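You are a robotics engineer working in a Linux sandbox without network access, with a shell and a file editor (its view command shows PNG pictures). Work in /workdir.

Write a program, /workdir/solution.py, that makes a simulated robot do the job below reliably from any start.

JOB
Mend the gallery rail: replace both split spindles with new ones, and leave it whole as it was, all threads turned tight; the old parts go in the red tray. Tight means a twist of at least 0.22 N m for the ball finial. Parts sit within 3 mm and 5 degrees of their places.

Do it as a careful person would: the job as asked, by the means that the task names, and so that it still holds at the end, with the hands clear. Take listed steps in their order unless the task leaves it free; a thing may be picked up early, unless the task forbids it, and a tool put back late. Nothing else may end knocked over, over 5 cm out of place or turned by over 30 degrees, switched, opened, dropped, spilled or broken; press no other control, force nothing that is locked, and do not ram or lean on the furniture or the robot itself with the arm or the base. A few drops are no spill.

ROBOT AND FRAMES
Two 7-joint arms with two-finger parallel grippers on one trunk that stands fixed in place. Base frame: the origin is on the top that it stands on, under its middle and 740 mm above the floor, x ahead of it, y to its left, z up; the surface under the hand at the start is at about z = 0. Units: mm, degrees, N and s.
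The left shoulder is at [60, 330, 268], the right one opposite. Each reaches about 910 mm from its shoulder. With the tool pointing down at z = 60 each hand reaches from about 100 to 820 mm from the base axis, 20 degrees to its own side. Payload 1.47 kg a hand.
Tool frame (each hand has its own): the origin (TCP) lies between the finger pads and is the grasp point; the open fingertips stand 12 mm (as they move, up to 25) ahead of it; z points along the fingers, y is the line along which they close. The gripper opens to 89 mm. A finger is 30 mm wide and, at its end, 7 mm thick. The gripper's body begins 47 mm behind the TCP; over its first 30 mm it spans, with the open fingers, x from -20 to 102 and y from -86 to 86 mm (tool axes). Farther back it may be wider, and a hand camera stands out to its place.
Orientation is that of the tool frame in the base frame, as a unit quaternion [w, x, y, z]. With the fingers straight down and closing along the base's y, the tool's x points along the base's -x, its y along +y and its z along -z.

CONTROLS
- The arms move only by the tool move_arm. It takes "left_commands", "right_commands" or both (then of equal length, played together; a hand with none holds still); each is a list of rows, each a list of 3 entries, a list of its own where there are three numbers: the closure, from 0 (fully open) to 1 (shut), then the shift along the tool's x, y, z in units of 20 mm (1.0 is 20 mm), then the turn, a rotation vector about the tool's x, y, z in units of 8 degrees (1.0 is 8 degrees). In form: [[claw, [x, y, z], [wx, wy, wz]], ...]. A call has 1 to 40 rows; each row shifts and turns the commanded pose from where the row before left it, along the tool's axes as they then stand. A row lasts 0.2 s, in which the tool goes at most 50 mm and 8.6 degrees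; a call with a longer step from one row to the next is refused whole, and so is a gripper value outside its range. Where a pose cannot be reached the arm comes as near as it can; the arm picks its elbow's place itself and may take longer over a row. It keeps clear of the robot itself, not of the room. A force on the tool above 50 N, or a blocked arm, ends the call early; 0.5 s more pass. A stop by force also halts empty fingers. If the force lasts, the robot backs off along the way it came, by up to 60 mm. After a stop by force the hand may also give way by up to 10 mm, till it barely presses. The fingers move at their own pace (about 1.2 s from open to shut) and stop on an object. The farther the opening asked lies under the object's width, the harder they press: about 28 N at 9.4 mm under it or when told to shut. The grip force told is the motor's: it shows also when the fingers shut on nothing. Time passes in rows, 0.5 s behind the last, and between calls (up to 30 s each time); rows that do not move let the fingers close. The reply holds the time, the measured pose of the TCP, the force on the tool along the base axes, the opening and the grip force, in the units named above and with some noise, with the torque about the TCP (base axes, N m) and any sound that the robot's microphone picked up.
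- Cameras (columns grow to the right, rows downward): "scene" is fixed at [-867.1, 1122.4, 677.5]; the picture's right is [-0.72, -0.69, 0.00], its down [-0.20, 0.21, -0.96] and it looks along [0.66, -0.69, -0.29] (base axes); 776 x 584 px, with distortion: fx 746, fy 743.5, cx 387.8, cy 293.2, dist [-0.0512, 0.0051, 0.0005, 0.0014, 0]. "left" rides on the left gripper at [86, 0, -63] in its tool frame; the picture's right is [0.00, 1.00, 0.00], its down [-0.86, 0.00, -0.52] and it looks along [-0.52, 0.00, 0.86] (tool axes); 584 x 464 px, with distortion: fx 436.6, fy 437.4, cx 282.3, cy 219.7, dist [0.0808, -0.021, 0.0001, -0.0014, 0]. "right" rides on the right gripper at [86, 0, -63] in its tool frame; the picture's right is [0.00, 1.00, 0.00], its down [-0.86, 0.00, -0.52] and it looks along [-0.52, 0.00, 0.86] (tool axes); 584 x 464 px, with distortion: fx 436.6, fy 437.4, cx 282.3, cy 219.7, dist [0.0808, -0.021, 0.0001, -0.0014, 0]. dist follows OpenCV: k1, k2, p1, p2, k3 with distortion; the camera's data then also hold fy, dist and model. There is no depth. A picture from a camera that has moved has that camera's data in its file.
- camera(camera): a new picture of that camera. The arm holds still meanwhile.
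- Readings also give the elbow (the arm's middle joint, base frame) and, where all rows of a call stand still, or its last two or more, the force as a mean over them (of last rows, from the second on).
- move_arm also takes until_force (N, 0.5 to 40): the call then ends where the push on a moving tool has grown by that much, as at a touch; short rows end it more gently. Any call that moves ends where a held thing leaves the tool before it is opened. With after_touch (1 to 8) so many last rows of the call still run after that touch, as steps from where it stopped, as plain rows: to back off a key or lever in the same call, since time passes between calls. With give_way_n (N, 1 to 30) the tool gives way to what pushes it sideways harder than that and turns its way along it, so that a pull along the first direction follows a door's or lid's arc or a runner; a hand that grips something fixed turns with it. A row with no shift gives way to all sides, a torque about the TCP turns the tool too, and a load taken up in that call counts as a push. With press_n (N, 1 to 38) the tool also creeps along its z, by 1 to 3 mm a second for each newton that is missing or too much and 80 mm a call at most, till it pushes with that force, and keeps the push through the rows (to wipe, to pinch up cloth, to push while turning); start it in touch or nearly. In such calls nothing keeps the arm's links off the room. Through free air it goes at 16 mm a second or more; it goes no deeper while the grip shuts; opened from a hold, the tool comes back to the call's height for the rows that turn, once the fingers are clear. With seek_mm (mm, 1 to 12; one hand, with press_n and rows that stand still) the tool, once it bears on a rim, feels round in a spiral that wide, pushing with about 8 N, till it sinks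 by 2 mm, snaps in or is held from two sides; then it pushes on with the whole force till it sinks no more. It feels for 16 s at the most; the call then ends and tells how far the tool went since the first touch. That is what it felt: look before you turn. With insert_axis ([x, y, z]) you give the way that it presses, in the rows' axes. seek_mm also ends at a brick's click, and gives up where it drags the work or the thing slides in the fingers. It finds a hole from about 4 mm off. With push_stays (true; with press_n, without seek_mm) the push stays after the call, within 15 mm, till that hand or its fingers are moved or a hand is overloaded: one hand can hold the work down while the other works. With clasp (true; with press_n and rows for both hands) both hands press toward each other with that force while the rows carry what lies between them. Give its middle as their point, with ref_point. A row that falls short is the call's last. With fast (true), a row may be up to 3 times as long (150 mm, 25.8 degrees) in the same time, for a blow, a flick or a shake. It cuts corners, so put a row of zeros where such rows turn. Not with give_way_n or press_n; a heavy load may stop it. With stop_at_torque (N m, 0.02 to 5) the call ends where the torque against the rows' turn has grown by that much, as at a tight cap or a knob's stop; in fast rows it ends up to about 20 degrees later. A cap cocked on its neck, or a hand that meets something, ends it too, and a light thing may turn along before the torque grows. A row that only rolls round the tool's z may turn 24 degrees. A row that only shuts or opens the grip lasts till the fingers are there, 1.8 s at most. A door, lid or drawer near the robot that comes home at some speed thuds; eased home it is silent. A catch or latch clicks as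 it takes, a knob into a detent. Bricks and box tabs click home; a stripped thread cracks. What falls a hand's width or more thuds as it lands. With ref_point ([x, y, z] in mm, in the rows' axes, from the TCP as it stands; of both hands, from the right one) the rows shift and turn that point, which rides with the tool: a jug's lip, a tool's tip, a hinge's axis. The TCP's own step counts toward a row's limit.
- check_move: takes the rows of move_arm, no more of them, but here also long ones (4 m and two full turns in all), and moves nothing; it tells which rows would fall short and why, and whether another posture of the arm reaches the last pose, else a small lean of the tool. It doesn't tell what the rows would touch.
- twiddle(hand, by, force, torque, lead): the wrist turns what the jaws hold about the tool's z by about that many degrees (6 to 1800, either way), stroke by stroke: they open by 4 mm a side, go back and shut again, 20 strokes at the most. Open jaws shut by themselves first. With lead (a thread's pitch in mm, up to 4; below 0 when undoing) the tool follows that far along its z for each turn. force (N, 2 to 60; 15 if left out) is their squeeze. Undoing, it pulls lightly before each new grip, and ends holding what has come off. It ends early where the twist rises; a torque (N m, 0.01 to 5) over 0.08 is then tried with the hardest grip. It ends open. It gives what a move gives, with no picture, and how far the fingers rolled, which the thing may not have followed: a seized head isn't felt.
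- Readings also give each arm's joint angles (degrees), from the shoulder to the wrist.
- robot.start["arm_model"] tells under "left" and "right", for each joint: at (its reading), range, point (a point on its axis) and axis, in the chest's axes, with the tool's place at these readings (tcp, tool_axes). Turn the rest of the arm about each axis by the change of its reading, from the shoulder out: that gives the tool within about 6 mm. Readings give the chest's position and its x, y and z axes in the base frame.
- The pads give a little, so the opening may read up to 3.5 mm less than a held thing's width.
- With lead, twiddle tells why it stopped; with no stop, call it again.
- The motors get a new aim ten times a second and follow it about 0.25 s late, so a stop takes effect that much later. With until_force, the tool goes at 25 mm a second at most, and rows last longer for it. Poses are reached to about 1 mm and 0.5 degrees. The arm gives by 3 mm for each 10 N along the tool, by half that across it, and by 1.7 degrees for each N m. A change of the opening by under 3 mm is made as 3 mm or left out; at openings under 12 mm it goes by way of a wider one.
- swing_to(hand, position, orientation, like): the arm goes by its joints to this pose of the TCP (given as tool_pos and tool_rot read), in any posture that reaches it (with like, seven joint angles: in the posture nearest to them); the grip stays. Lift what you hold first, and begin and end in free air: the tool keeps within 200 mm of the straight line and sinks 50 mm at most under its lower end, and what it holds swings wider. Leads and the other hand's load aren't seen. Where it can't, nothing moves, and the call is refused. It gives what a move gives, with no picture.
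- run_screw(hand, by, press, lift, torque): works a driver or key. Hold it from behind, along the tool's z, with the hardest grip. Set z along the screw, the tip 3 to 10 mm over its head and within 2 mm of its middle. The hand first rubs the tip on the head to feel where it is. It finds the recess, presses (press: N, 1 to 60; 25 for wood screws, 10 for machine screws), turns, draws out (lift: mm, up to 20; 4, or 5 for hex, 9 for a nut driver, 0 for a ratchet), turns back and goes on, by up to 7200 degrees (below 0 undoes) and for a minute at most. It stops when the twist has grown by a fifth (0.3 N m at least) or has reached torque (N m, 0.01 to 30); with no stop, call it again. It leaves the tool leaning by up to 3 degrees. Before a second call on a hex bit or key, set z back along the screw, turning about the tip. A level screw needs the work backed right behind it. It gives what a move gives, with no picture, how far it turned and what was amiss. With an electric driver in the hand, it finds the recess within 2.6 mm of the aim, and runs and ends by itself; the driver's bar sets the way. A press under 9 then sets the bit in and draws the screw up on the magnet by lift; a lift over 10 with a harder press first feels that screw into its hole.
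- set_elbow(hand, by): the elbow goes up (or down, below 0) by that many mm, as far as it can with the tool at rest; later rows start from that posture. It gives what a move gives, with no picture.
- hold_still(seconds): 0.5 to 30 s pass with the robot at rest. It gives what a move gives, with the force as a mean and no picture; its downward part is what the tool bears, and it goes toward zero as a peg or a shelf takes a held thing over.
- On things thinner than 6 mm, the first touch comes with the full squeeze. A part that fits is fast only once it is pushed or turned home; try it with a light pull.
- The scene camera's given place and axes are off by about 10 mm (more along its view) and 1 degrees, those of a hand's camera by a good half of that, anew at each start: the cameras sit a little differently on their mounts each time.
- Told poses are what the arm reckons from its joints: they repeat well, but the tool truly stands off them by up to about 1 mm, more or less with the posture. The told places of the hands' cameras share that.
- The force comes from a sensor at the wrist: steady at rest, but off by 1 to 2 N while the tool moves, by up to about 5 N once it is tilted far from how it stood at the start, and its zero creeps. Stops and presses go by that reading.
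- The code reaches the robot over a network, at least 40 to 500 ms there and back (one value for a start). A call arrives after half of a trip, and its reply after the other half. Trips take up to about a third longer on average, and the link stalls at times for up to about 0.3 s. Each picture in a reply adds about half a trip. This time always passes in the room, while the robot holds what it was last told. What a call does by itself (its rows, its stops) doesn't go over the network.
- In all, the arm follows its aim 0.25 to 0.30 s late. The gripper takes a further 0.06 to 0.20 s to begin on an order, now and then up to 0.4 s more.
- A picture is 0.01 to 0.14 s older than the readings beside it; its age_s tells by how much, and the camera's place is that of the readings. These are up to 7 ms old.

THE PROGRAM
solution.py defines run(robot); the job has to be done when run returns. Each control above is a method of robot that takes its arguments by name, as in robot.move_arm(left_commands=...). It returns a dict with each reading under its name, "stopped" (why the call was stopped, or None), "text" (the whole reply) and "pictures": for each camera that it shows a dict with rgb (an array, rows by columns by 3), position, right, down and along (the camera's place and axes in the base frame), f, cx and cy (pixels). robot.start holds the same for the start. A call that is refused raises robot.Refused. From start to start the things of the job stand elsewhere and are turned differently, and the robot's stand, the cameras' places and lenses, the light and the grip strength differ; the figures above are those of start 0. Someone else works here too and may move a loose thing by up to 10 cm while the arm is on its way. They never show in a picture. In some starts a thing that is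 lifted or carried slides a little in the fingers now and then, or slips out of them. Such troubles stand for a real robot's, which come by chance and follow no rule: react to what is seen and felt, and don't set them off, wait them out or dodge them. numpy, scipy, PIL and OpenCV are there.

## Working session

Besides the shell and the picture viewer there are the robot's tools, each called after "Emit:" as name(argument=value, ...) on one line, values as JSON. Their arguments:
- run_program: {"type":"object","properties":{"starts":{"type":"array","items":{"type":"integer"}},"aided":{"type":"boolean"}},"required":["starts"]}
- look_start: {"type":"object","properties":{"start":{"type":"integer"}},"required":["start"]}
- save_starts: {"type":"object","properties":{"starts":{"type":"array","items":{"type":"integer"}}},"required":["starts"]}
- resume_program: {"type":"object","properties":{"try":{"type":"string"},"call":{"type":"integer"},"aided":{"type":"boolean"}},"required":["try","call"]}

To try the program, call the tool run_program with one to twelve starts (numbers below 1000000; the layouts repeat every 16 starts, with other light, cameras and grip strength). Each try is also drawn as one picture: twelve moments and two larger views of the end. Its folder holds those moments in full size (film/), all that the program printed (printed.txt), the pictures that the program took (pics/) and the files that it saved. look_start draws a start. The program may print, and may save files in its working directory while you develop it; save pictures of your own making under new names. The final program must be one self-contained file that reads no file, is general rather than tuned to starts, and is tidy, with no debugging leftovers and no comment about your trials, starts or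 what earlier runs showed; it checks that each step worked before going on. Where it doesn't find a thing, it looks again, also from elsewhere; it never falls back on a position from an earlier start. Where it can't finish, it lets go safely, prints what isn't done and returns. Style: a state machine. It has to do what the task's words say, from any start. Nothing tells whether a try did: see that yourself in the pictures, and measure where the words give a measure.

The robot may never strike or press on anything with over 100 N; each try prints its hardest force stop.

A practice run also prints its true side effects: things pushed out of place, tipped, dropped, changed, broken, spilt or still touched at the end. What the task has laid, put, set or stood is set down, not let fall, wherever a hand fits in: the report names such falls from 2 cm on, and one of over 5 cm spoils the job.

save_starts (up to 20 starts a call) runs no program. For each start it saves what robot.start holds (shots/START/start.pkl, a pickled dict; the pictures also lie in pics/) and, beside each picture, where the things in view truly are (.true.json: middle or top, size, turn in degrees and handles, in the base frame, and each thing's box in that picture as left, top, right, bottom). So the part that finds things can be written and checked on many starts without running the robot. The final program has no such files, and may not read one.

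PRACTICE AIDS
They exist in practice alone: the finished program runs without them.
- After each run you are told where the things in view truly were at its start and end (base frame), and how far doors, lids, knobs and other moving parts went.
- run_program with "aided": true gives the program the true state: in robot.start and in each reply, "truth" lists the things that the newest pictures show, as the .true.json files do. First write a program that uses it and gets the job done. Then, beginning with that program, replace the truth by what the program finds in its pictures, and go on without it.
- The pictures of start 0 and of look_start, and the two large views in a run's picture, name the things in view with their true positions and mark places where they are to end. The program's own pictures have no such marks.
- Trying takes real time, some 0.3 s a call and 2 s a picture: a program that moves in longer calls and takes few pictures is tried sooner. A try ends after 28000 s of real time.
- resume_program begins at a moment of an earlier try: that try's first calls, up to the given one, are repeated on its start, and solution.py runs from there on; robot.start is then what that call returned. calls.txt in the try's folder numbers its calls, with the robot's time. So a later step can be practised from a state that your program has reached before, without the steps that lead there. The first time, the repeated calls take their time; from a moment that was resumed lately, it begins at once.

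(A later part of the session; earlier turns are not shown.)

```bash
cd /workdir; wc runs/012_start2/log.txt; ls runs/012_start2; head -c 14000 runs/012_start2/log.txt
```

```text
  640  8584 47213 runs/012_start2/log.txt
calls.txt
data.pkl
film
film.png
log.txt
pics
printed.txt
solution.py
[0] STATE SURVEY None None
[1]    move l [301.5 250.6 400.3] yaw -180 pitch -0 F [ 0.   0.1 -0.1] o 88.8 q4,7 122.0 -136.0  
[4]    swin l [299.9 430.6 400.3] yaw 0 pitch 0 F [ 0.1 -0.1  0. ] o 88.8 q4,7 122.0 -7.0  
[5]    move r [319.2 -24.8 400. ] yaw 180 pitch -0 F [-0.1  0.  -0.1] o 88.8 q4,7 103.0 -135.0  
[8]    swin r [ 300.2 -430.1  400. ] yaw -0 pitch 0 F [-0.1 -0.1 -0.5] o 88.8 q4,7 122.0 -17.0  
[9]    move l [300.  430.5 400.3] yaw -0 pitch 0 F [-0.2 -0.3  0. ] o 88.8 q4,7 122.0 -7.0  
[10]    move r [ 300.3 -430.1  400.1] yaw -0 pitch -0 F [-0.2  0.1 -0.4] o 88.8 q4,7 122.0 -17.0  
[12]    move l [358.9 318.5 378. ] yaw 0 pitch -16 F [-0.5 -0.2  0. ] o 88.8 q4,7 136.0 8.0  
[12]    look 0
[15]    move l [359.   38.9 376.8] yaw 0 pitch -16 F [-0.5 -0.2  0.2] o 88.8 q4,7 117.0 42.0  
[16]    move l [358.9  39.  379.2] yaw 0 pitch -16 F [-0.6 -0.2  0.2] o 88.8 q4,7 116.0 42.0  
[16]    look 1
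[19]    move l [301.2 430.7 397.9] yaw -0 pitch 0 F [0.3 0.1 0.3] o 88.8 q4,7 122.0 -7.0  
[20]    move l [300.2 429.8 401. ] yaw 0 pitch 0 F [-0.4  0.1  0.4] o 88.8 q4,7 122.0 -6.0  
[22]    move r [ 358.8 -319.8  378.8] yaw 0 pitch -16 F [-0.3 -1.   0. ] o 88.8 q4,7 135.0 -4.0  
[22]    look 2
[25]    move r [357. -40. 379.] yaw 0 pitch -16 F [ 0.2 -0.8 -1. ] o 88.8 q4,7 116.0 31.0  
[26]    move r [359.6 -40.6 379.2] yaw -0 pitch -16 F [ 0.2 -0.8 -0.5] o 88.8 q4,7 116.0 31.0  
[26]    look 3
[29]    move r [ 299.1 -429.5  399.5] yaw -0 pitch 0 F [-0.3 -0.1 -0.2] o 88.8 q4,7 122.0 -16.0  
[29]  tray [ 268.1 -253.     0.     0.     0.   -89.8]
[31]    move l [300.3 429.7 400.9] yaw 0 pitch 0 F [ 0.   0.2 -0.1] o 88.8 q4,7 122.0 -6.0  
[35]    move r [326.5  68.6 223.9] yaw -0 pitch 19 F [-0.3  1.1 -0.1] o 88.8 q4,7 103.0 53.0  
[36]    move r [325.1  67.5 224.7] yaw -1 pitch 19 F [-0.5  1.3  0.1] o 88.8 q4,7 104.0 53.0  
[36]    look 4
[38]    move r [205.   69.3 221.9] yaw -1 pitch -0 F [-0.1  0.2 -0.4] o 88.8 q4,7 127.0 60.0  
[38]    look 5
[41]    move r [204.9  69.7 221.8] yaw 89 pitch 0 F [-0.4  0.1 -0.2] o 88.8 q4,7 126.0 -26.0  
[41]    look 6
[45]    move r [151.7  70.4 309.8] yaw 180 pitch -9 F [-0.7  0.8 -0.1] o 88.8 q4,7 115.0 -114.0  
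[45]    look 7
[45]  rail 0.92 [205.6  75.2   0.    0.    0.   -0.1] mount [-1.2 -3.9  3.5  0.3 -0.4  0.1]
[45]  rail 0.97 [205.6  75.2   0.    0.    0.   -0. ] mount [-1.2 -3.9  3.5  0.3 -0.4  0.1]
[52]    move r [ 298.2 -430.7  399.8] yaw -0 pitch -0 F [-0.4  0.2 -0.4] o 88.8 q4,7 123.0 -22.0  
[53]    move r [ 300.4 -429.5  399.6] yaw 0 pitch -0 F [-0.6  0.2 -0.2] o 88.8 q4,7 123.0 -22.0  
[56]    move l [326.3  73.5 223.9] yaw 0 pitch 19 F [0.8 0.4 0. ] o 88.8 q4,7 124.0 32.0  
[57]    move l [325.6  76.2 223.8] yaw 0 pitch 19 F [0.7 0.2 0. ] o 88.8 q4,7 124.0 31.0  
[57]    look 8
[59]    move l [205.6  76.4 221.9] yaw 0 pitch -0 F [-0.1  0.   0.1] o 88.8 q4,7 149.0 45.0  
[59]    look 9
[62]    move l [205.6  75.5 222.2] yaw -90 pitch -0 F [0.2 0.3 0.1] o 88.8 q4,7 149.0 -34.0  
[62]    look 10
[66]    move l [152.9  76.7 309.3] yaw 180 pitch -9 F [ 0.3 -0.3  0.4] o 88.8 q4,7 137.0 -110.0  
[66]    look 11
[66]  rail 0.92 [205.1  74.8   0.    0.    0.    0.1] mount [-1.4 -2.6 -4.1 -0.1 -0.6 -0.1]
[66]  rail 0.94 [205.   74.8   0.    0.    0.    0.1] mount [-1.4 -2.6 -4.1 -0.2 -0.6 -0.1]
[75]    move l [266.3 406.6 263.9] yaw 60 pitch -3 F [-0.3 -0.2 -0.1] o 88.8 q4,7 154.0 38.0  
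[75]    look 12
[77]    move l [343.1 347.6 245.6] yaw -0 pitch 9 F [0.2 0.1 0.1] o 88.8 q4,7 140.0 -3.0  
[77]    look 13
[80]    move l [266.1 289.5 264.4] yaw -60 pitch -3 F [-0.2  0.3 -0.1] o 88.8 q4,7 154.0 -46.0  
[80]    look 14
[80]  found [232.3 347.9  50. ] ['spindle/new mid=[241.5 346.9  64.3] lean=0.1 ERR=[-0.5 -0.1 -0.7] t0', 'spindle/new mid=[241.3 402.9  64. ] lean=0.1 ERR=[-0.7 -0.1 -1. ] t0']
[80] STATE CHOOSE None None
[86]    move l [337.6 151.1 253.7] yaw 15 pitch 17 F [0.5 0.  0. ] o 88.8 q4,7 129.0 32.0  
[86]    look 15
[88]    move l [337.5  -0.4 253.9] yaw -15 pitch 17 F [0.4 0.2 0. ] o 88.8 q4,7 107.0 30.0  
[88]    look 16
[88]  rail 0.95 [205.1  74.9   0.    0.    0.    0.2] mount [-1.4 -2.6 -4.1 -0.2 -0.6 -0.1]
[88]  measure True handrail/dark mid=[205.   74.8 121.8] lean=0.0 ERR=[-0.  -0.2 -0.2] t0 cover 0.91
[88]  measure True finial/new mid=[205.1  74.9 157.3] lean=0.0 ERR=[ 0.1 -0.1  0.3] t0 cover 0.98
[88] STATE GRASP ('finial', 'new') State.PARK
[91]    move l [337.6  -0.4 253.4] yaw -15 pitch 17 F [0.3 0.3 0.2] o 52.9 q4,7 107.0 30.0  
[94]    move l [196.9  75.4 286.4] yaw 0 pitch -16 F [-0.8  0.1  0.1] o 52.9 q4,7 146.0 45.0  
[94]    look 17
[95]    move l [205.   75.2 219.7] yaw 0 pitch 0 F [ 0.2 -0.1 -0.4] o 52.9 q4,7 149.0 39.0  
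[96]    move l [205.   75.3 218.6] yaw 0 pitch -0 F [-0.3  0.4  0.2] o 52.9 q4,7 149.0 39.0  
[96]    look 18
[96]  measure True finial/new mid=[205.3  74.9 157. ] lean=0.0 ERR=[ 0.3 -0.1  0. ] t0 cover 1.00
[97]    move l [205.4  74.7 203.5] yaw 0 pitch 0 F [ 0.  -0.1 -0.3] o 52.9 q4,7 151.0 39.0  
[100]    move l [205.3  74.8 158.8] yaw 0 pitch 0 F [-0.1  0.2  0.1] o 52.9 q4,7 156.0 39.0 {'until_force': 8} 
[101]    move l [205.1  75.  158.9] yaw 0 pitch -0 F [-0.1  0.8  0.5] o 33.3 q4,7 156.0 39.0  
[101]    look 19
[101]  gauge 0.72 [ 0.1  0.5 27.6] angle 1.0
[101] STATE UNSCREW ('finial', 'new') State.PARK
[169]    twid l [204.7  75.  161.9] yaw 150 pitch 1 F [-0.6  0.  -0.2] o 48.4 q4,7 153.0 172.0 {'force': 30, 'by': -1800, 'lead': -1.25} 
[169]    TRUE ball f[204, 74, 160] y59 t0
[233]    twid l [205.   74.6 164.5] yaw 150 pitch 0 F [-0.4  0.2  0. ] o 48.4 q4,7 154.0 173.0 {'force': 30, 'by': -1800, 'lead': -1.25} 
[233]    TRUE ball f[205, 74, 163] y58 t0
[295]    twid l [204.8  75.8 172.3] yaw 150 pitch 0 F [ 0.2  0.1 -0.3] o 33.3 q4,7 152.0 170.0 {'force': 30, 'by': -1800, 'lead': -1.25} it has come off its thread and is still held
[295]    TRUE ball f[205, 75, 170] y57 t1
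[295] STATE LIFT ('finial', 'new') State.PARK
[304]    move l [205.3  75.5 196. ] yaw -163 pitch 1 F [ 0.3  0.5 -0.1] o 33.3 q4,7 153.0 -102.0 {'until_force': 15} 
[304]    TRUE ball f[205, 75, 194] y104 t1
[306]    move l [204.5  75.8 198.9] yaw 150 pitch 0 F [-0.4  0.3 -0.2] o 33.3 q4,7 153.0 -144.0 {'until_force': 15} 
[306]    TRUE ball f[205, 75, 197] y57 t1
[306] STATE PARK ('finial', 'new') State.PARK
[312]    move l [399.6 274.5 189.2] yaw -0 pitch 0 F [ 0.1  0.4 -0.4] o 33.3 q4,7 145.0 9.0  
[312]    TRUE ball f[399, 274, 187] y-93 t1
[314]    move l [399.5 274.6  57.2] yaw 0 pitch 0 F [ 0.   0.3 -0.1] o 33.3 q4,7 154.0 10.0  
[314]    TRUE ball f[399, 274, 55] y-93 t1
[314]    look 20
[314]  gauge 0.76 [-0.5 -0.2 27.6] angle 1.1
[314]  hold [ 0.  -0.1 26.9] angle 0.1 finial/new mid=[399.5 274.8  55.4] lean=0.2 ERR=[0.5 0.8 0.4] t1
[315]    move l [399.8 275.1  39.3] yaw 0 pitch 0 F [-0.3 -0.1 -0.4] o 33.3 q4,7 155.0 9.0  
[315]    TRUE ball f[399, 275, 37] y-93 t1
[317]    move l [400.3 275.2  27.3] yaw 0 pitch -0 F [-0.3  0.4  0.6] o 33.3 q4,7 155.0 10.0 {'until_force': 3} stopped in row 8 (left hand): the force on the tool changed by as much as was asked; the c
[317]    TRUE ball f[400, 275, 25] y-93 t0
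[318]    move l [400.3 275.2  27.2] yaw 0 pitch 0 F [-0.2  0.4 -0.1] o 53.5 q4,7 155.0 10.0  
[320]    move l [399.9 274.9  77.1] yaw 0 pitch -0 F [-0.1  0.2 -0.4] o 53.5 q4,7 154.0 9.0  
[320]    look 21
[320]  measure True finial/new mid=[399.6 274.8  24.8] lean=0.0 ERR=[-0.4 -0.2 -0.2] t0 cover 0.99
[320] STATE CHOOSE ('finial', 'new') State.PARK
[321]    move l [399.7 274.9  91.5] yaw 0 pitch -0 F [ 0.1 -0.1 -0.3] o 53.5 q4,7 153.0 9.0  
[324]    move l [336.6 149.9 253.4] yaw 15 pitch 17 F [0.3 0.6 0.1] o 53.5 q4,7 129.0 35.0  
[324]    look 22
[326]    move l [336.9  -0.6 253.9] yaw -15 pitch 17 F [ 0.3  0.7 -0.2] o 53.5 q4,7 107.0 30.0  
[326]    look 23
[326]  rail 0.97 [204.2  74.8   0.    0.    0.    0.2] mount [-1.4 -2.6 -4.1 -0.2 -0.6 -0.1]
[326]  measure True handrail/dark mid=[204.3  74.6 122. ] lean=0.0 ERR=[ 0.3 -0.4 -0. ] t0 cover 0.96
[326] STATE GRASP ('handrail', 'dark') State.PARK
[328]    move l [337.   -0.1 253.8] yaw -15 pitch 17 F [ 0.5  0.6 -0.1] o 58.5 q4,7 107.0 30.0  
[332]    move l [204.1  83.4 264.6] yaw -90 pitch -16 F [ 0.   0.3 -0.5] o 58.5 q4,7 155.0 -46.0  
[332]    look 24
[334]    move l [203.5  75.7 196.7] yaw -90 pitch -0 F [-0.2  0.5  0. ] o 58.5 q4,7 153.0 -39.0  
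[334]    look 25
[334]  measure True handrail/dark mid=[204.6  73.3 122.3] lean=3.1 ERR=[ 0.6 -1.7  0.3] t0 cover 0.99
[335]    move l [208.   72.9 182.2] yaw -90 pitch 0 F [0.1 0.3 0.3] o 58.5 q4,7 152.0 -40.0  
[337]    move l [205.1  73.7 137.9] yaw -90 pitch 0 F [0.3 0.2 0.1] o 58.5 q4,7 157.0 -40.0 {'until_force': 8} 
[339]    move l [205.2  73.7 138.1] yaw -90 pitch 0 F [0.1 0.2 0.1] o 39.5 q4,7 157.0 -41.0  
[339]    look 26
[339]  gauge 0.91 [ 1.1  0.5 26.3] angle 0.3
[339] STATE LIFT ('handrail', 'dark') State.PARK
[342]    move l [205.   73.5 180.6] yaw -90 pitch 0 F [ 0.2  0.4 -1.7] o 39.5 q4,7 153.0 -40.0 {'until_force': 15} 
[342]    TRUE handra[204, 74, 165] y-90 t0
[342] STATE PARK ('handrail', 'dark') State.PARK
[343]    move l [204.9  73.8 188.1] yaw -90 pitch 0 F [ 0.1  0.7 -1.8] o 39.5 q4,7 152.0 -40.0  
[343]    TRUE handra[203, 75, 172] y-90 t0
[345]    move l [344.6  45.1 188.1] yaw -90 pitch 0 F [-0.2  0.2 -1.8] o 39.5 q4,7 134.0 -47.0  
[345]    TRUE handra[344, 46, 172] y-90 t3
[346]    move l [344.5  44.9  56.2] yaw -90 pitch 0 F [ 0.   0.1 -1.9] o 39.5 q4,7 142.0 -43.0  
[346]    TRUE handra[344, 46, 40] y-90 t3
[346]    look 27
[346]  gauge 0.95 [-0.8  0.6 26.1] angle 0.4
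[346]  hold [ 0.5 -0.1 25.6] angle 0.1 handrail/dark mid=[344.5  44.5  40.6] lean=0.2 ERR=[ 0.5 -1.5  0.6] t3
[348]    move l [343.8  45.1  37.9] yaw -90 pitch 0 F [-0.2  0.4 -1.4] o 39.5 q4,7 143.0 -42.0  
[348]    TRUE handra[343, 46, 22] y-90 t3
[350]    move l [343.7  45.3  25.5] yaw -90 pitch 0 F [-0.2  0.1 -1.3] o 38.9 q4,7 143.0 -41.0 {'until_force': 3} stopped in row 9 (left hand): the force on the tool changed by as much as was asked; the c
[350]    TRUE handra[343, 46, 10] y-90 t0
[351]    move l [343.9  45.2  25.6] yaw -90 pitch 0 F [0.1 0.2 0.2] o 58.5 q4,7 143.0 -41.0  
[353]    move l [344.1  45.6  75.6] yaw -90 pitch 0 F [-0.4  0.3 -0.3] o 58.5 q4,7 142.0 -44.0  
[353]    look 28
[353]  measure True handrail/dark mid=[343.9  45.7  10.5] lean=0.0 ERR=[-0.1 -0.3  0.5] t0 cover 1.00
[353] STATE CHOOSE ('handrail', 'dark') State.PARK
[357]    move l [337.4 151.  253.6] yaw 15 pitch 17 F [ 0.6  0.5 -0.5] o 58.5 q4,7 130.0 36.0  
[358]    move l [335.3 150.4 253.4] yaw 15 pitch 17 F [ 0.5  0.6 -0.3] o 58.5 q4,7 130.0 36.0  
[358]    look 29
[360]    move l [337.2  -0.8 252.2] yaw -15 pitch 17 F [0.7 0.2 0. ] o 58.5 q4,7 107.0 29.0  
[361]    move l [335.4   0.1 253.2] yaw -15 pitch 17 F [ 0.7  0.2 -0.2] o 58.5 q4,7 108.0 29.0  
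[361]    look 30
[361]  rail 0.94 [204.8  74.6   0.    0.    0.    0.2] mount [-1.4 -2.6 -4.1 -0.2 -0.6 -0.1]
[366]    move l [297.4 430.4 400.1] yaw 0 pitch -0 F [-0.3  0.2 -0.4] o 58.5 q4,7 122.0 -4.0  
[367]    move l [300.6 430.3 400.5] yaw 0 pitch 0 F [-0.1  0.3  0. ] o 58.5 q4,7 122.0 -4.0  
[367] STATE CHOOSE ('spindle', 'split') State.DISCARD
[372]    move r [336.8 151.8 253.3] yaw 15 pitch 17 F [-0.9  1.8  0.6] o 88.8 q4,7 74.0 56.0  
[372]    look 31
[374]    move r [337.7  -1.  253.6] yaw -15 pitch 17 F [-0.7  1.  -0.1] o 88.8 q4,7 114.0 51.0  
[374]    look 32
[374]  rail 0.94 [204.8  74.9   0.    0.    0.   -0. ] mount [-1.2 -3.9  3.5  0.3 -0.4  0.1]
[374] STATE GRASP ('spindle', 'split') State.DISCARD
[377]    move r [337.6  -0.5 253.5] yaw -15 pitch 17 F [-0.8  1.4 -0.2] o 38.4 q4,7 114.0 51.0  
[379]    move r [199.3  19.8 229.8] yaw 0 pitch -16 F [-0.4 -0.5 -0.6] o 38.4 q4,7 139.0 47.0  
[379]    look 33
[382]    move r [256.1  20.8 167.5] yaw 0 pitch 55 F [-1.9  3.4 -0.1] o 38.4 q4,7 108.0 48.0  
[383]    move r [256.   20.5 135.6] yaw 0 pitch 55 F [-1.9  3.2  0.2] o 38.4 q4,7 109.0 47.0  
[383]    look 34
[383]  measure True spindle/split mid=[204.3  20.1  66.6] lean=0.0 ERR=[ 0.3  0.1 -0.4] t0 cover 0.84
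[384]    move r [244.2  20.1 127.3] yaw -0 pitch 55 F [-1.4  3.6 -0.2] o 38.4 q4,7 112.0 47.0  
[387]    move r [206.8  20.3 102.1] yaw -0 pitch 55 F [-1.9  3.1  0.1] o 38.4 q4,7 119.0 46.0 {'until_force': 8} 
[389]    move r [206.8  20.2 102. ] yaw -0 pitch 55 F [-1.9  3.4  0.3] o 18.5 q4,7 119.0 46.0  
[389]    look 35
[389]  gauge 0.64 [74.1 -0.  53.7] angle 54.0
[389] STATE LIFT ('spindle', 'split') State.DISCARD
[391]    move r [207.   19.8 127.6] yaw -0 pitch 55 F [-1.7  3.4 -0.1] o 18.5 q4,7 119.0 47.0 {'until_force': 15} 
[391]    TRUE split [205, 20, 93] y-90 t0
[392]    move r [262.1  19.5 135.4] yaw -0 pitch 55 F [-1.9  3.5 -0.1] o 18.5 q4,7 108.0 47.0  
[392]    TRUE split [260, 19, 100] y-90 t0
[392] STATE DISCARD ('spindle', 'split') State.DISCARD
[400]    move r [ 302.9 -275.2  143.5] yaw -180 pitch -23 F [-0.9  1.7  0.1] o 18.5 q4,7 148.0 -172.0  
[400]    TRUE split [269, -275, 134] y90 t78
[400]    look 36
[400]  gauge 0.65 [72.6  1.5 55. ] angle 56.0
[400]  hold [72.7  1.5 56.2] angle 57.0 spindle/split mid=[ 269.7 -274.5  130.1] lean=80.2 ERR=[ 0.7  0.5 -3.9] t78
[402]    move r [ 217.7 -182.   350.9] yaw 180 pitch -16 F [-0.5  1.2  0.4] o 18.5 q4,7 129.0 -154.0  
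[402]    TRUE split [185, -182, 337] y90 t71
[402]    look 37
[404]    move r [ 217.8 -322.7  349.9] yaw 180 pitch -16 F [-0.4  1.5  0.2] o 18.5 q4,7 133.0 -159.0  
[404]    TRUE split [185, -322, 336] y90 t71
[404]    look 38
[404]  tray [ 275.4 -244.9    0.    -0.    -0.   -90.1]
[407]    move r [ 307.6 -266.7  108.1] yaw -179 pitch -21 F [-0.8  1.4  0.2] o 18.5 q4,7 151.0 -166.0  
[407]    TRUE split [274, -267, 97] y90 t76
[408]    move r [ 307.5 -266.5   50.4] yaw -179 pitch -21 F [-0.9  1.8  0.3] o 18.5 q4,7 154.0 -170.0  
[408]    TRUE split [274, -266, 40] y90 t76
[411]    move r [ 308.3 -266.3   34.3] yaw -179 pitch -21 F [-0.6  1.4  0.4] o 18.5 q4,7 154.0 -173.0 {'until_force': 3} stopped in row 11 (right hand)
```

```bash
cd /workdir; tail -c +14000 runs/012_start2/log.txt | head -c 16000 | cut -c1-170
```

```text
): the force on the tool changed by as much as was asked; the
[411]    TRUE split [275, -266, 25] y90 t78
[412]    move r [ 308.3 -266.3   34.2] yaw -179 pitch -21 F [-0.6  1.5  0.6] o 38.9 q4,7 154.0 -173.0  
[412]    TRUE split [279, -270, 15] y91 t92
[414]    move r [ 307.6 -266.9   84.3] yaw -179 pitch -21 F [-0.9  1.6  0.1] o 38.9 q4,7 152.0 -168.0  
[414]    TRUE split [280, -276, 15] y90 t92
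[415]    move r [ 308.  -266.9   85.4] yaw -179 pitch -21 F [-1.1  1.5  0.2] o 38.9 q4,7 152.0 -168.0  
[417]    move r [ 267.2 -266.3  201.1] yaw -179 pitch -16 F [-0.8  1.1  0. ] o 38.9 q4,7 152.0 -157.0  
[417]    look 39
[417]  measure True spindle/split mid=[ 279.6 -275.5   14.7] lean=90.7 ERR=[-0.4  0.5 -0.3] t92 cover 0.92
[417] STATE CHOOSE ('spindle', 'split') State.DISCARD
[423]    move r [336.8 151.2 253.3] yaw 15 pitch 17 F [-0.8  1.4  0.8] o 38.9 q4,7 75.0 47.0  
[423]    look 40
[425]    move r [336.7  -0.3 253.3] yaw -15 pitch 17 F [-0.5  1.  -0.1] o 38.9 q4,7 114.0 53.0  
[425]    look 41
[425]  rail 0.94 [205.2  74.7   0.    0.    0.    0. ] mount [-1.2 -3.9  3.5  0.3 -0.4  0.1]
[425] STATE GRASP ('spindle', 'split') State.DISCARD
[427]    move r [336.7  -0.1 253.5] yaw -15 pitch 17 F [-0.5  0.8 -0.1] o 38.9 q4,7 114.0 53.0  
[429]    move r [199.2 185.6 229.8] yaw -0 pitch -16 F [ 0.4 -0.3 -0.3] o 38.9 q4,7 105.0 95.0  
[429]    look 42
[432]    move r [256.5 185.2 168.3] yaw 0 pitch 55 F [-1.1  3.3  0. ] o 38.9 q4,7 72.0 60.0  
[433]    move r [256.7 185.1 135.9] yaw 0 pitch 55 F [-1.5  3.2  0.4] o 38.9 q4,7 73.0 58.0  
[433]    look 43
[433]  measure True spindle/split mid=[204.  184.9  65.8] lean=0.0 ERR=[ 0.  -0.1 -1.2] t0 cover 0.90
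[435]    move r [243.1 185.1 126.6] yaw 0 pitch 55 F [-1.4  3.1  0.1] o 38.9 q4,7 77.0 58.0  
[437]    move r [205.7 185.6 101.2] yaw 0 pitch 55 F [-1.7  2.9 -0.3] o 38.9 q4,7 85.0 57.0 {'until_force': 8} 
[439]    move r [206.2 185.2 100.4] yaw 0 pitch 55 F [-1.6  3.1 -0.5] o 18.5 q4,7 85.0 57.0  
[439]    look 44
[439]  gauge 0.65 [72.9  0.4 52.5] angle 53.4
[439] STATE LIFT ('spindle', 'split') State.DISCARD
[441]    move r [206.6 185.7 126.7] yaw 0 pitch 55 F [-1.6  3.2 -0.1] o 18.5 q4,7 85.0 58.0 {'until_force': 15} 
[441]    TRUE split [205, 185, 93] y-90 t0
[442]    move r [261.1 184.8 134.4] yaw 0 pitch 55 F [-1.8  2.9 -0.2] o 18.5 q4,7 72.0 58.0  
[442]    TRUE split [259, 184, 101] y-90 t0
[442] STATE DISCARD ('spindle', 'split') State.DISCARD
[443]    move r [261.7 185.2 140.9] yaw 0 pitch 55 F [-2.   3.  -0.2] o 18.5 q4,7 72.0 58.0  
[443]    TRUE split [260, 185, 107] y-90 t0
[450]    move r [ 309.4 -224.2  141.7] yaw 180 pitch -24 F [-0.7  1.8 -0.3] o 18.5 q4,7 144.0 -167.0  
[450]    TRUE split [277, -223, 133] y89 t79
[450]    TRUE turned[204, 240, 67] y-90 t0 turned[242, 403, 65] y-90 t0 turned[204, 130, 67] y-90 t0 turned[242, 347, 65] y-90 t0 turned[204, -35, 67] y-90 t0 turned[204,
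[450]    look 45
[450]  gauge 0.75 [72.1  1.6 53.1] angle 55.5
[450]  hold [73.5  1.6 55. ] angle 56.9 spindle/split mid=[ 275.9 -223.   130.1] lean=80.6 ERR=[-1.1  0.  -2.9] t79
[452]    move r [ 308.9 -223.8  105.8] yaw -179 pitch -21 F [-0.7  1.6  0.2] o 18.5 q4,7 149.0 -168.0  
[452]    TRUE split [277, -224, 96] y90 t76
[453]    move r [ 309.1 -224.3   48.3] yaw -180 pitch -21 F [-0.5  1.2 -0.1] o 18.5 q4,7 152.0 -168.0  
[453]    TRUE split [277, -224, 38] y90 t76
[456]    move r [ 309.7 -224.1   34.2] yaw -180 pitch -21 F [-0.2  1.3 -0.1] o 18.5 q4,7 152.0 -168.0 {'until_force': 3} stopped in row 10 (right hand): the force on the 
[456]    TRUE split [277, -224, 25] y90 t77
[457]    move r [ 309.6 -224.2   34.1] yaw -180 pitch -21 F [-0.2  1.3  0.1] o 38.9 q4,7 152.0 -168.0  
[457]    TRUE split [282, -221, 15] y92 t92 galler[204, 75, 72] y-90 t0
[458]    move r [ 309.1 -224.    84.2] yaw -180 pitch -21 F [-0.6  1.6  0.3] o 38.9 q4,7 150.0 -168.0  
[458]    TRUE red tr[275, -245, 20] y-90 t0
[459]    move r [ 309.2 -224.3   86. ] yaw -180 pitch -21 F [-0.5  1.2 -0.1] o 38.9 q4,7 150.0 -168.0  
[461]    move r [ 268.9 -222.9  201.2] yaw -180 pitch -16 F [-0.2  0.9  0. ] o 38.9 q4,7 150.0 -164.0  
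[461]    look 46
[461]  measure True spindle/split mid=[ 282.7 -220.5   14.5] lean=91.5 ERR=[ 0.7  0.5 -0.5] t92 cover 0.96
[461] STATE CHOOSE ('spindle', 'split') State.DISCARD
[467]    move r [337.6 150.8 252.3] yaw 15 pitch 17 F [-0.4  1.7  0.3] o 38.9 q4,7 74.0 55.0  
[468]    move r [337.1 150.2 254.5] yaw 15 pitch 17 F [-0.3  1.3  0.5] o 38.9 q4,7 74.0 55.0  
[468]    look 47
[470]    move r [337.1  -0.8 253.5] yaw -15 pitch 17 F [-0.9  1.  -0.7] o 38.9 q4,7 114.0 51.0  
[470]    look 48
[470]  rail 0.94 [204.9  74.8   0.    0.    0.    0. ] mount [-1.2 -3.9  3.5  0.3 -0.4  0.1]
[475]    move r [ 299.1 -430.7  399.9] yaw -0 pitch 0 F [-0.1  0.2 -0.3] o 38.9 q4,7 122.0 -20.0  
[475] STATE CHOOSE ('spindle', 'new') State.SEAT_SPINDLE
[478]    move l [336.9 149.8 252.6] yaw 15 pitch 17 F [ 0.5  0.9 -0.1] o 58.5 q4,7 129.0 36.0  
[478]    look 49
[481]    move l [337.5  -0.3 253.5] yaw -15 pitch 17 F [0.6 0.8 0.4] o 58.5 q4,7 107.0 30.0  
[481]    look 50
[481]  rail 0.93 [204.4  74.2   0.    0.    0.    0.2] mount [-1.4 -2.6 -4.1 -0.2 -0.6 -0.1]
[481] STATE GRASP ('spindle', 'new') State.SEAT_SPINDLE
[483]    move l [337.3  -0.5 253.1] yaw -15 pitch 17 F [0.2 0.6 0.2] o 38.4 q4,7 107.0 30.0  
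[486]    move l [233.3 346.8 225.1] yaw 0 pitch -16 F [-0.7  0.3  0.1] o 38.4 q4,7 172.0 8.0  
[486]    look 51
[488]    move l [262.5 347.  165.8] yaw 0 pitch 20 F [0.8 0.9 0.2] o 38.4 q4,7 155.0 7.0  
[489]    move l [260.7 347.  154. ] yaw 0 pitch 20 F [ 0.4  0.5 -0.1] o 38.4 q4,7 157.0 6.0  
[489]    look 52
[489]  measure True spindle/new mid=[241.9 346.9  64.6] lean=0.0 ERR=[-0.1 -0.1 -0.4] t0 cover 0.98
[490]    move l [256.9 347.  140.3] yaw 0 pitch 20 F [0.8 0.2 0.2] o 38.4 q4,7 159.0 6.0  
[493]    move l [241.5 347.3  97.9] yaw 0 pitch 20 F [0.6 0.8 0. ] o 38.4 q4,7 165.0 6.0 {'until_force': 8} 
[494]    move l [241.5 347.2  98. ] yaw 0 pitch 20 F [ 0.7  0.5 -0.2] o 18.5 q4,7 165.0 6.0  
[494]    look 53
[494]  gauge 0.84 [31.1  0.2 84.8] angle 20.6
[494] STATE LIFT ('spindle', 'new') State.SEAT_SPINDLE
[497]    move l [241.5 347.1 124. ] yaw 0 pitch 20 F [ 0.4  0.4 -0.2] o 18.5 q4,7 163.0 6.0 {'until_force': 15} 
[497]    TRUE turned[242, 347, 91] y-90 t0
[498]    move l [296.7 347.  132.3] yaw 0 pitch 20 F [0.7 0.7 0.1] o 18.5 q4,7 153.0 4.0  
[498]    TRUE turned[297, 347, 99] y-90 t0
[498] STATE SEAT_SPINDLE ('spindle', 'new') State.SEAT_SPINDLE
[501]    move l [263.2  18.6 130.5] yaw 0 pitch 20 F [ 0.5  0.5 -0.6] o 18.5 q4,7 134.0 39.0  
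[501]    TRUE turned[263, 18, 97] y-90 t0
[502]    move l [264.8  20.7 130.8] yaw -0 pitch 20 F [ 0.7  0.4 -0.3] o 18.5 q4,7 134.0 38.0  
[502]    TRUE turned[265, 20, 97] y-91 t0
[502]    look 54
[502]  gauge 0.80 [31.4  0.1 84.7] angle 20.6
[502]  hold [31.3  0.  84.3] angle 20.1 spindle/new mid=[265.2  20.6  97.5] lean=0.1 ERR=[0.2 0.6 0.5] t0
[504]    move l [204.6  20.2 130.9] yaw -0 pitch 20 F [ 0.9  0.9 -0.1] o 18.5 q4,7 142.0 42.0  
[504]    TRUE turned[205, 20, 97] y-90 t0
[504]    look 55
[504]  gauge 0.81 [31.4 -0.  84.8] angle 20.6
[504]  hold [31.3  0.  84.3] angle 20.1 spindle/new mid=[205.   20.1  97.6] lean=0.1 ERR=[-0.   0.1  0.6] t0
[505]    move l [204.6  20.3 116.2] yaw 0 pitch 20 F [0.9 1.  0. ] o 18.5 q4,7 143.0 42.0  
[505]    TRUE turned[204, 20, 83] y-90 t0
[508]    move l [204.8  19.6 100.2] yaw 0 pitch 20 F [0.5 0.6 0.7] o 18.5 q4,7 143.0 41.0 {'until_force': 7} stopped in row 15 (left hand): the force on the tool changed 
[508]    TRUE turned[205, 20, 67] y-90 t0
[508]    look 56
[508]  gauge 0.81 [31.2 -0.7 85.1] angle 21.1
[508]  hold [31.3  0.  84.3] angle 20.1 spindle/new mid=[205.2  19.5  66.9] lean=0.0 ERR=[ 0.2 -0.5 -0.1] t0
[508]  gap 0.3 aimed [204.7  19.7  10. ]
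[510]    move l [204.8  19.6 100.1] yaw 0 pitch 20 F [0.4 0.7 0.2] o 38.9 q4,7 143.0 41.0  
[511]    move l [204.6  20.1 160.5] yaw 0 pitch 20 F [ 0.7  0.5 -0.1] o 38.9 q4,7 140.0 44.0  
[511] STATE CHOOSE ('spindle', 'new') State.SEAT_SPINDLE
[512]    move l [204.7  20.2 188.6] yaw 0 pitch 20 F [ 0.6  0.6 -0.2] o 38.9 q4,7 137.0 45.0  
[514]    move l [336.5 150.  254.1] yaw 15 pitch 17 F [ 0.4  0.3 -0.4] o 38.9 q4,7 129.0 39.0  
[514]    look 57
[516]    move l [336.2  -1.5 253. ] yaw -15 pitch 17 F [0.3 1.2 0. ] o 38.9 q4,7 107.0 29.0  
[516]    look 58
[516]  rail 0.95 [204.6  74.3   0.    0.    0.    0.2] mount [-1.4 -2.6 -4.1 -0.2 -0.6 -0.1]
[516] STATE GRASP ('spindle', 'new') State.SEAT_SPINDLE
[518]    move l [336.   -1.3 252.9] yaw -15 pitch 17 F [0.3 1.  0.1] o 38.9 q4,7 107.0 29.0  
[522]    move l [233.6 402.6 224.2] yaw -0 pitch -16 F [-1.2  0.4  0.1] o 38.9 q4,7 170.0 3.0  
[522]    look 59
[524]    move l [263.1 403.9 166.1] yaw 0 pitch 20 F [0.5 0.4 0. ] o 38.9 q4,7 153.0 6.0  
[525]    move l [262.3 403.4 153.8] yaw 0 pitch 20 F [ 0.5  0.6 -0.2] o 38.9 q4,7 154.0 6.0  
[525]    look 60
[525]  measure True spindle/new mid=[241.4 402.8  64. ] lean=0.0 ERR=[-0.6 -0.2 -1. ] t0 cover 0.98
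[526]    move l [256.9 402.9 139.9] yaw 0 pitch 20 F [0.5 0.4 0.1] o 38.9 q4,7 156.0 6.0  
[529]    move l [241.6 402.9  97.2] yaw 0 pitch 20 F [0.6 0.8 0. ] o 38.9 q4,7 163.0 7.0 {'until_force': 8} 
[530]    move l [241.6 402.9  97.2] yaw 0 pitch 20 F [0.5 0.4 0.1] o 18.5 q4,7 163.0 7.0  
[530]    look 61
[530]  gauge 0.86 [30.6 -0.1 84.2] angle 20.4
[530] STATE LIFT ('spindle', 'new') State.SEAT_SPINDLE
[532]    move l [241.9 403.2 123.4] yaw 0 pitch 20 F [ 0.4  0.9 -0.2] o 18.5 q4,7 160.0 7.0 {'until_force': 15} 
[532]    TRUE turned[242, 403, 91] y-90 t0 ball f[400, 275, 25] y-93 t0
[534]    move l [296.5 402.9 131.7] yaw 0 pitch 20 F [0.8 0.8 0.1] o 18.5 q4,7 151.0 5.0  
[534]    TRUE turned[297, 403, 99] y-90 t0
[534] STATE SEAT_SPINDLE ('spindle', 'new') State.SEAT_SPINDLE
[535]    move l [296.7 403.2 131.6] yaw 0 pitch 20 F [0.6 0.7 0.1] o 18.5 q4,7 151.0 5.0  
[537]    move l [265.1 184.4 131.9] yaw 0 pitch 20 F [0.7 0.9 0. ] o 18.5 q4,7 153.0 29.0  
[537]    TRUE turned[265, 184, 99] y-90 t0
[538]    move l [265.  184.8 130.7] yaw 0 pitch 20 F [ 0.4  1.  -0.1] o 18.5 q4,7 153.0 29.0  
[538]    look 62
[538]  gauge 0.82 [30.8 -0.2 84.1] angle 20.3
[538]  hold [30.6  0.1 84.4] angle 20.0 spindle/new mid=[264.8 184.9  97.5] lean=0.1 ERR=[-0.2 -0.1 -0.5] t0
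[540]    move l [204.4 185.1 131.1] yaw 0 pitch 20 F [ 0.7  0.7 -0.1] o 18.5 q4,7 162.0 36.0  
[540]    TRUE turned[204, 185, 99] y-90 t0
[540]    look 63
[540]  gauge 0.81 [30.7 -0.  84.6] angle 20.8
[540]  hold [30.6  0.1 84.4] angle 20.0 spindle/new mid=[204.2 185.2  97.9] lean=0.1 ERR=[-0.8  0.2 -1.1] t0
[541]    move l [204.6 185.  116. ] yaw 0 pitch 20 F [ 0.6  0.6 -0.1] o 18.5 q4,7 164.0 35.0  
[541]    TRUE turned[205, 185, 83] y-90 t0
[545]    move l [205.  184.4  99.7] yaw 0 pitch 20 F [0.1 0.5 0.9] o 18.5 q4,7 165.0 34.0 {'until_force': 7} stopped in row 15 (left hand): the force on the tool changed 
[545]    TRUE turned[205, 185, 67] y-90 t0 handra[344, 46, 10] y-90 t0
[545]    look 64
[545]  gauge 0.81 [30.6 -0.3 84.8] angle 20.6
[545]  hold [30.6  0.1 84.4] angle 20.0 spindle/new mid=[204.8 184.4  66.5] lean=0.0 ERR=[-0.2 -0.6 -0.5] t0
[545]  gap -0.1 aimed [204.6 184.5  10. ]
[546]    move l [205.  184.4  99.6] yaw 0 pitch 20 F [0.3 0.7 0.2] o 38.9 q4,7 165.0 34.0  
[548]    move l [204.7 185.  159.4] yaw 0 pitch 20 F [ 0.7  0.7 -0.3] o 38.9 q4,7 160.0 37.0  
[548] STATE CHOOSE ('spindle', 'new') State.SEAT_SPINDLE
[549]    move l [204.9 184.6 168.2] yaw 0 pitch 20 F [0.6 0.5 0.1] o 38.9 q4,7 158.0 37.0  
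[550]    move l [336.8 150.6 252.8] yaw 15 pitch 17 F [ 0.2  0.3 -0.4] o 38.9 q4,7 130.0 43.0  
[550]    look 65
[553]    move l [336.9  -1.7 253.6] yaw -15 pitch 17 F [0.2 1.  0.3] o 38.9 q4,7 107.0 28.0  
[553]    look 66
[553]  rail 0.95 [204.6  74.7   0.    0.    0.    0.1] mount [-1.4 -2.6 -4.1 -0.2 -0.6 -0.1]
[553] STATE GRASP ('handrail', 'dark') State.SEAT_HANDRAIL
[555]    move l [336.7  -1.4 253.7] yaw -15 pitch 17 F [0.1 0.8 0.2] o 58.8 q4,7 107.0 28.0  
[559]    move l [344.1  54.2 152.9] yaw -90 pitch -16 F [-0.5  0.7  0. ] o 58.8 q4,7 149.0 -57.0  
[559]    look 67
[561]    move l [344.   45.3  85.9] yaw -90 pitch -0 F [-0.3  0.3  0. ] o 58.8 q4,7 142.0 -45.0  
[561]    look 68
[561]  measure True handrail/dark mid=[343.5  45.7  10.8] lean=0.8 ERR=[-0.5 -0.3  0.8] t0 cover 1.00
[562]    move l [342.6  45.4  70.5] yaw -90 pitch -0 F [-0.6  0.5  0.4] o 58.8 q4,7 143.0 -45.0  
[565]    move l [343.1  45.7  25.9] yaw -90 pitch 0 F [-0.6  0.7  0.1] o 58.8 q4,7 144.0 -48.0 {'until_force': 8} 
[567]    move l [343.1  45.6  25.9] yaw -90 pitch 0 F [-0.9  0.6  1. ] o 39.2 q4,7 144.0 -48.0  
[567]    look 69
[567]  gauge 0.93 [-0.  -0.  25.8] angle 0.1
[567] STATE LIFT ('handrail', 'dark') State.SEAT_HANDRAIL
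[569]    move l [343.6  45.4  68.1] yaw -90 pitch 0 F [-0.3  0.3 -1.7] o 38.9 q4,7 143.0 -44.0 {'until_force': 15} 
[569]    TRUE handra[344, 46, 52] y-90 t0
[569] STATE SEAT_HANDRAIL ('handrail', 'dark') State.SEAT_HANDRAIL
[571]    move l [343.6  45.6 187.5] yaw -90 pitch 0 F [-0.1  0.7 -1.8] o 38.9 q4,7 135.0 -40.0  
[571]    TRUE handra[344, 46, 172] y-90 t0
[572]    move l [205.   75.8 187.1] yaw -90 pitch 0 F [-0.5  1.1 -1.9] o 38.9 q4,7 154.0 -24.0  
[572]    TRUE handra[205, 76, 171] y-90 t1
[573]    move l [205.6  75.  187.6] yaw -90 pitch 0 F [-0.4  0.5 -1.8] o 38.9 q4,7 154.0 -24.0  
[573]    look 70
[573]  gauge 0.91 [-0.1  0.3 25.6] angle 0.2
[573]  hold [ 0.   0.  25.1] angle 0.0 handrail/dark mid=[205.6  75.  172.5] lean=0.2 ERR=[0.6 0.  0.5] t1
[574]    move l [205.2  74.1 172.4] yaw -90 pitch 0 F [-0.5  0.5 -1.5] o 38.9 q4,7 155.0 -24.0  
[574]    TRUE handra[205, 74, 157] y-90 t1
[580]    move l [205.6  73.8 137.9] yaw -90 pitch -0 F [-0.9  0.  -0.5] o 38.9 q4,7 159.0 -24.0 {'until_force': 7} stopped in row 27 (left hand): the force on the tool ch
[580]    TRUE handra[205, 74, 122] y-90 t1
[580]    look 71
[580]  gauge 0.91 [ 0.3  0.5 25.8] angle 0.1
[580]  hold [ 0.   0.  25.1] angle 0.0 handrail/dark mid=[205.6  73.8 122.8] lean=0.0 ERR=[ 0.6 -0.2  0.8] t1
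[580]  gap 0.8 aimed [204.6  74.7 112. ]
[582]    move l [205.5  73.9 137.8] yaw -90 pitch -0 F [-0.7  0.3  0.2] o 58.5 q4,7 159.0 -24.0  
[584]    move l [205.2  74.8 198.2] yaw -90 pitch -0 F [-0.3  0.7 -0.2] o 58.5 q4,7 153.0 -24.0  
[584] STATE CHOOSE ('handrail', 'dark') State.SEAT_HANDRAIL
[588]    move l [336.4 150.4 253.3] yaw 15 pitch 17 F [ 0.   0.3 -0.1] o 58.5 q4,7 130.0 42.0  
[588]    look 72
[590]    move l [336.7  -0.1 252.6] yaw -15 pitch 17 F [0.7 1.2 0.1] o 58.5 q4,7 107.0 28.0  
[590]    look 73
[590]  rail 0.90 [205.2  74.    0.    0.    0.    0.2] mount [-1.4 -2.6 -4.1 -0.2 -0.6 -0.1]
[590]  measure True handrail/dark mid=[204.5  73.7 121.6] lean=0.0 ERR=[-0.5 -0.3 -0.4] t0 cover 0.95
[590]  measure True spindle/new mid=[207.6 -89.6  69.1] lean=0.0 ERR=[3.6 0.4 2.1] t0 cover 0.97
[590]  measure True spindle/new mid=[207.1 -35.2  68.9] lean=0.0 ERR=[ 3.1 -0.2  1.9] t0 cover 0.98
[590]  measure True spindle/new mid=[206.8  19.6  68.7] lean=0.0 ERR=[ 1.8 -0.4  1.7] t0 cover 0.97
[590] STATE GRASP ('handrail', 'dark') State.PARK
[592]    move l [336.5  -0.3 252.9] yaw -15 pitch 17 F [0.6 0.7 0. ] o 58.5 q4,7 107.0 28.0  
[596]    move l [204.2  82.6 264.1] yaw -90 pitch -16 F [-0.6  0.6 -0.2] o 58.5 q4,7 155.0 -30.0  
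[596]    look 74
[598]    move l [204.8  74.8 196.8] yaw -90 pitch -0 F [-0.1  0.6 -0.1] o 58.5 q4,7 153.0 -25.0  
[598]    look 75
[598]  measure True handrail/dark mid=[205.2  73.9 122.3] lean=0.0 ERR=[ 0.2 -0.1  0.3] t0 cover 0.99
[599]    move l [205.3  74.3 182.5] yaw -90 pitch -0 F [-0.3  0.6  0.2] o 58.5 q4,7 154.0 -26.0  
[602]    move l [205.3  74.2 137.4] yaw -90 pitch -0 F [0.1 0.6 0. ] o 58.5 q4,7 159.0 -26.0 {'until_force': 8} 
[604]    move l [205.4  74.1 137.6] yaw -90 
```

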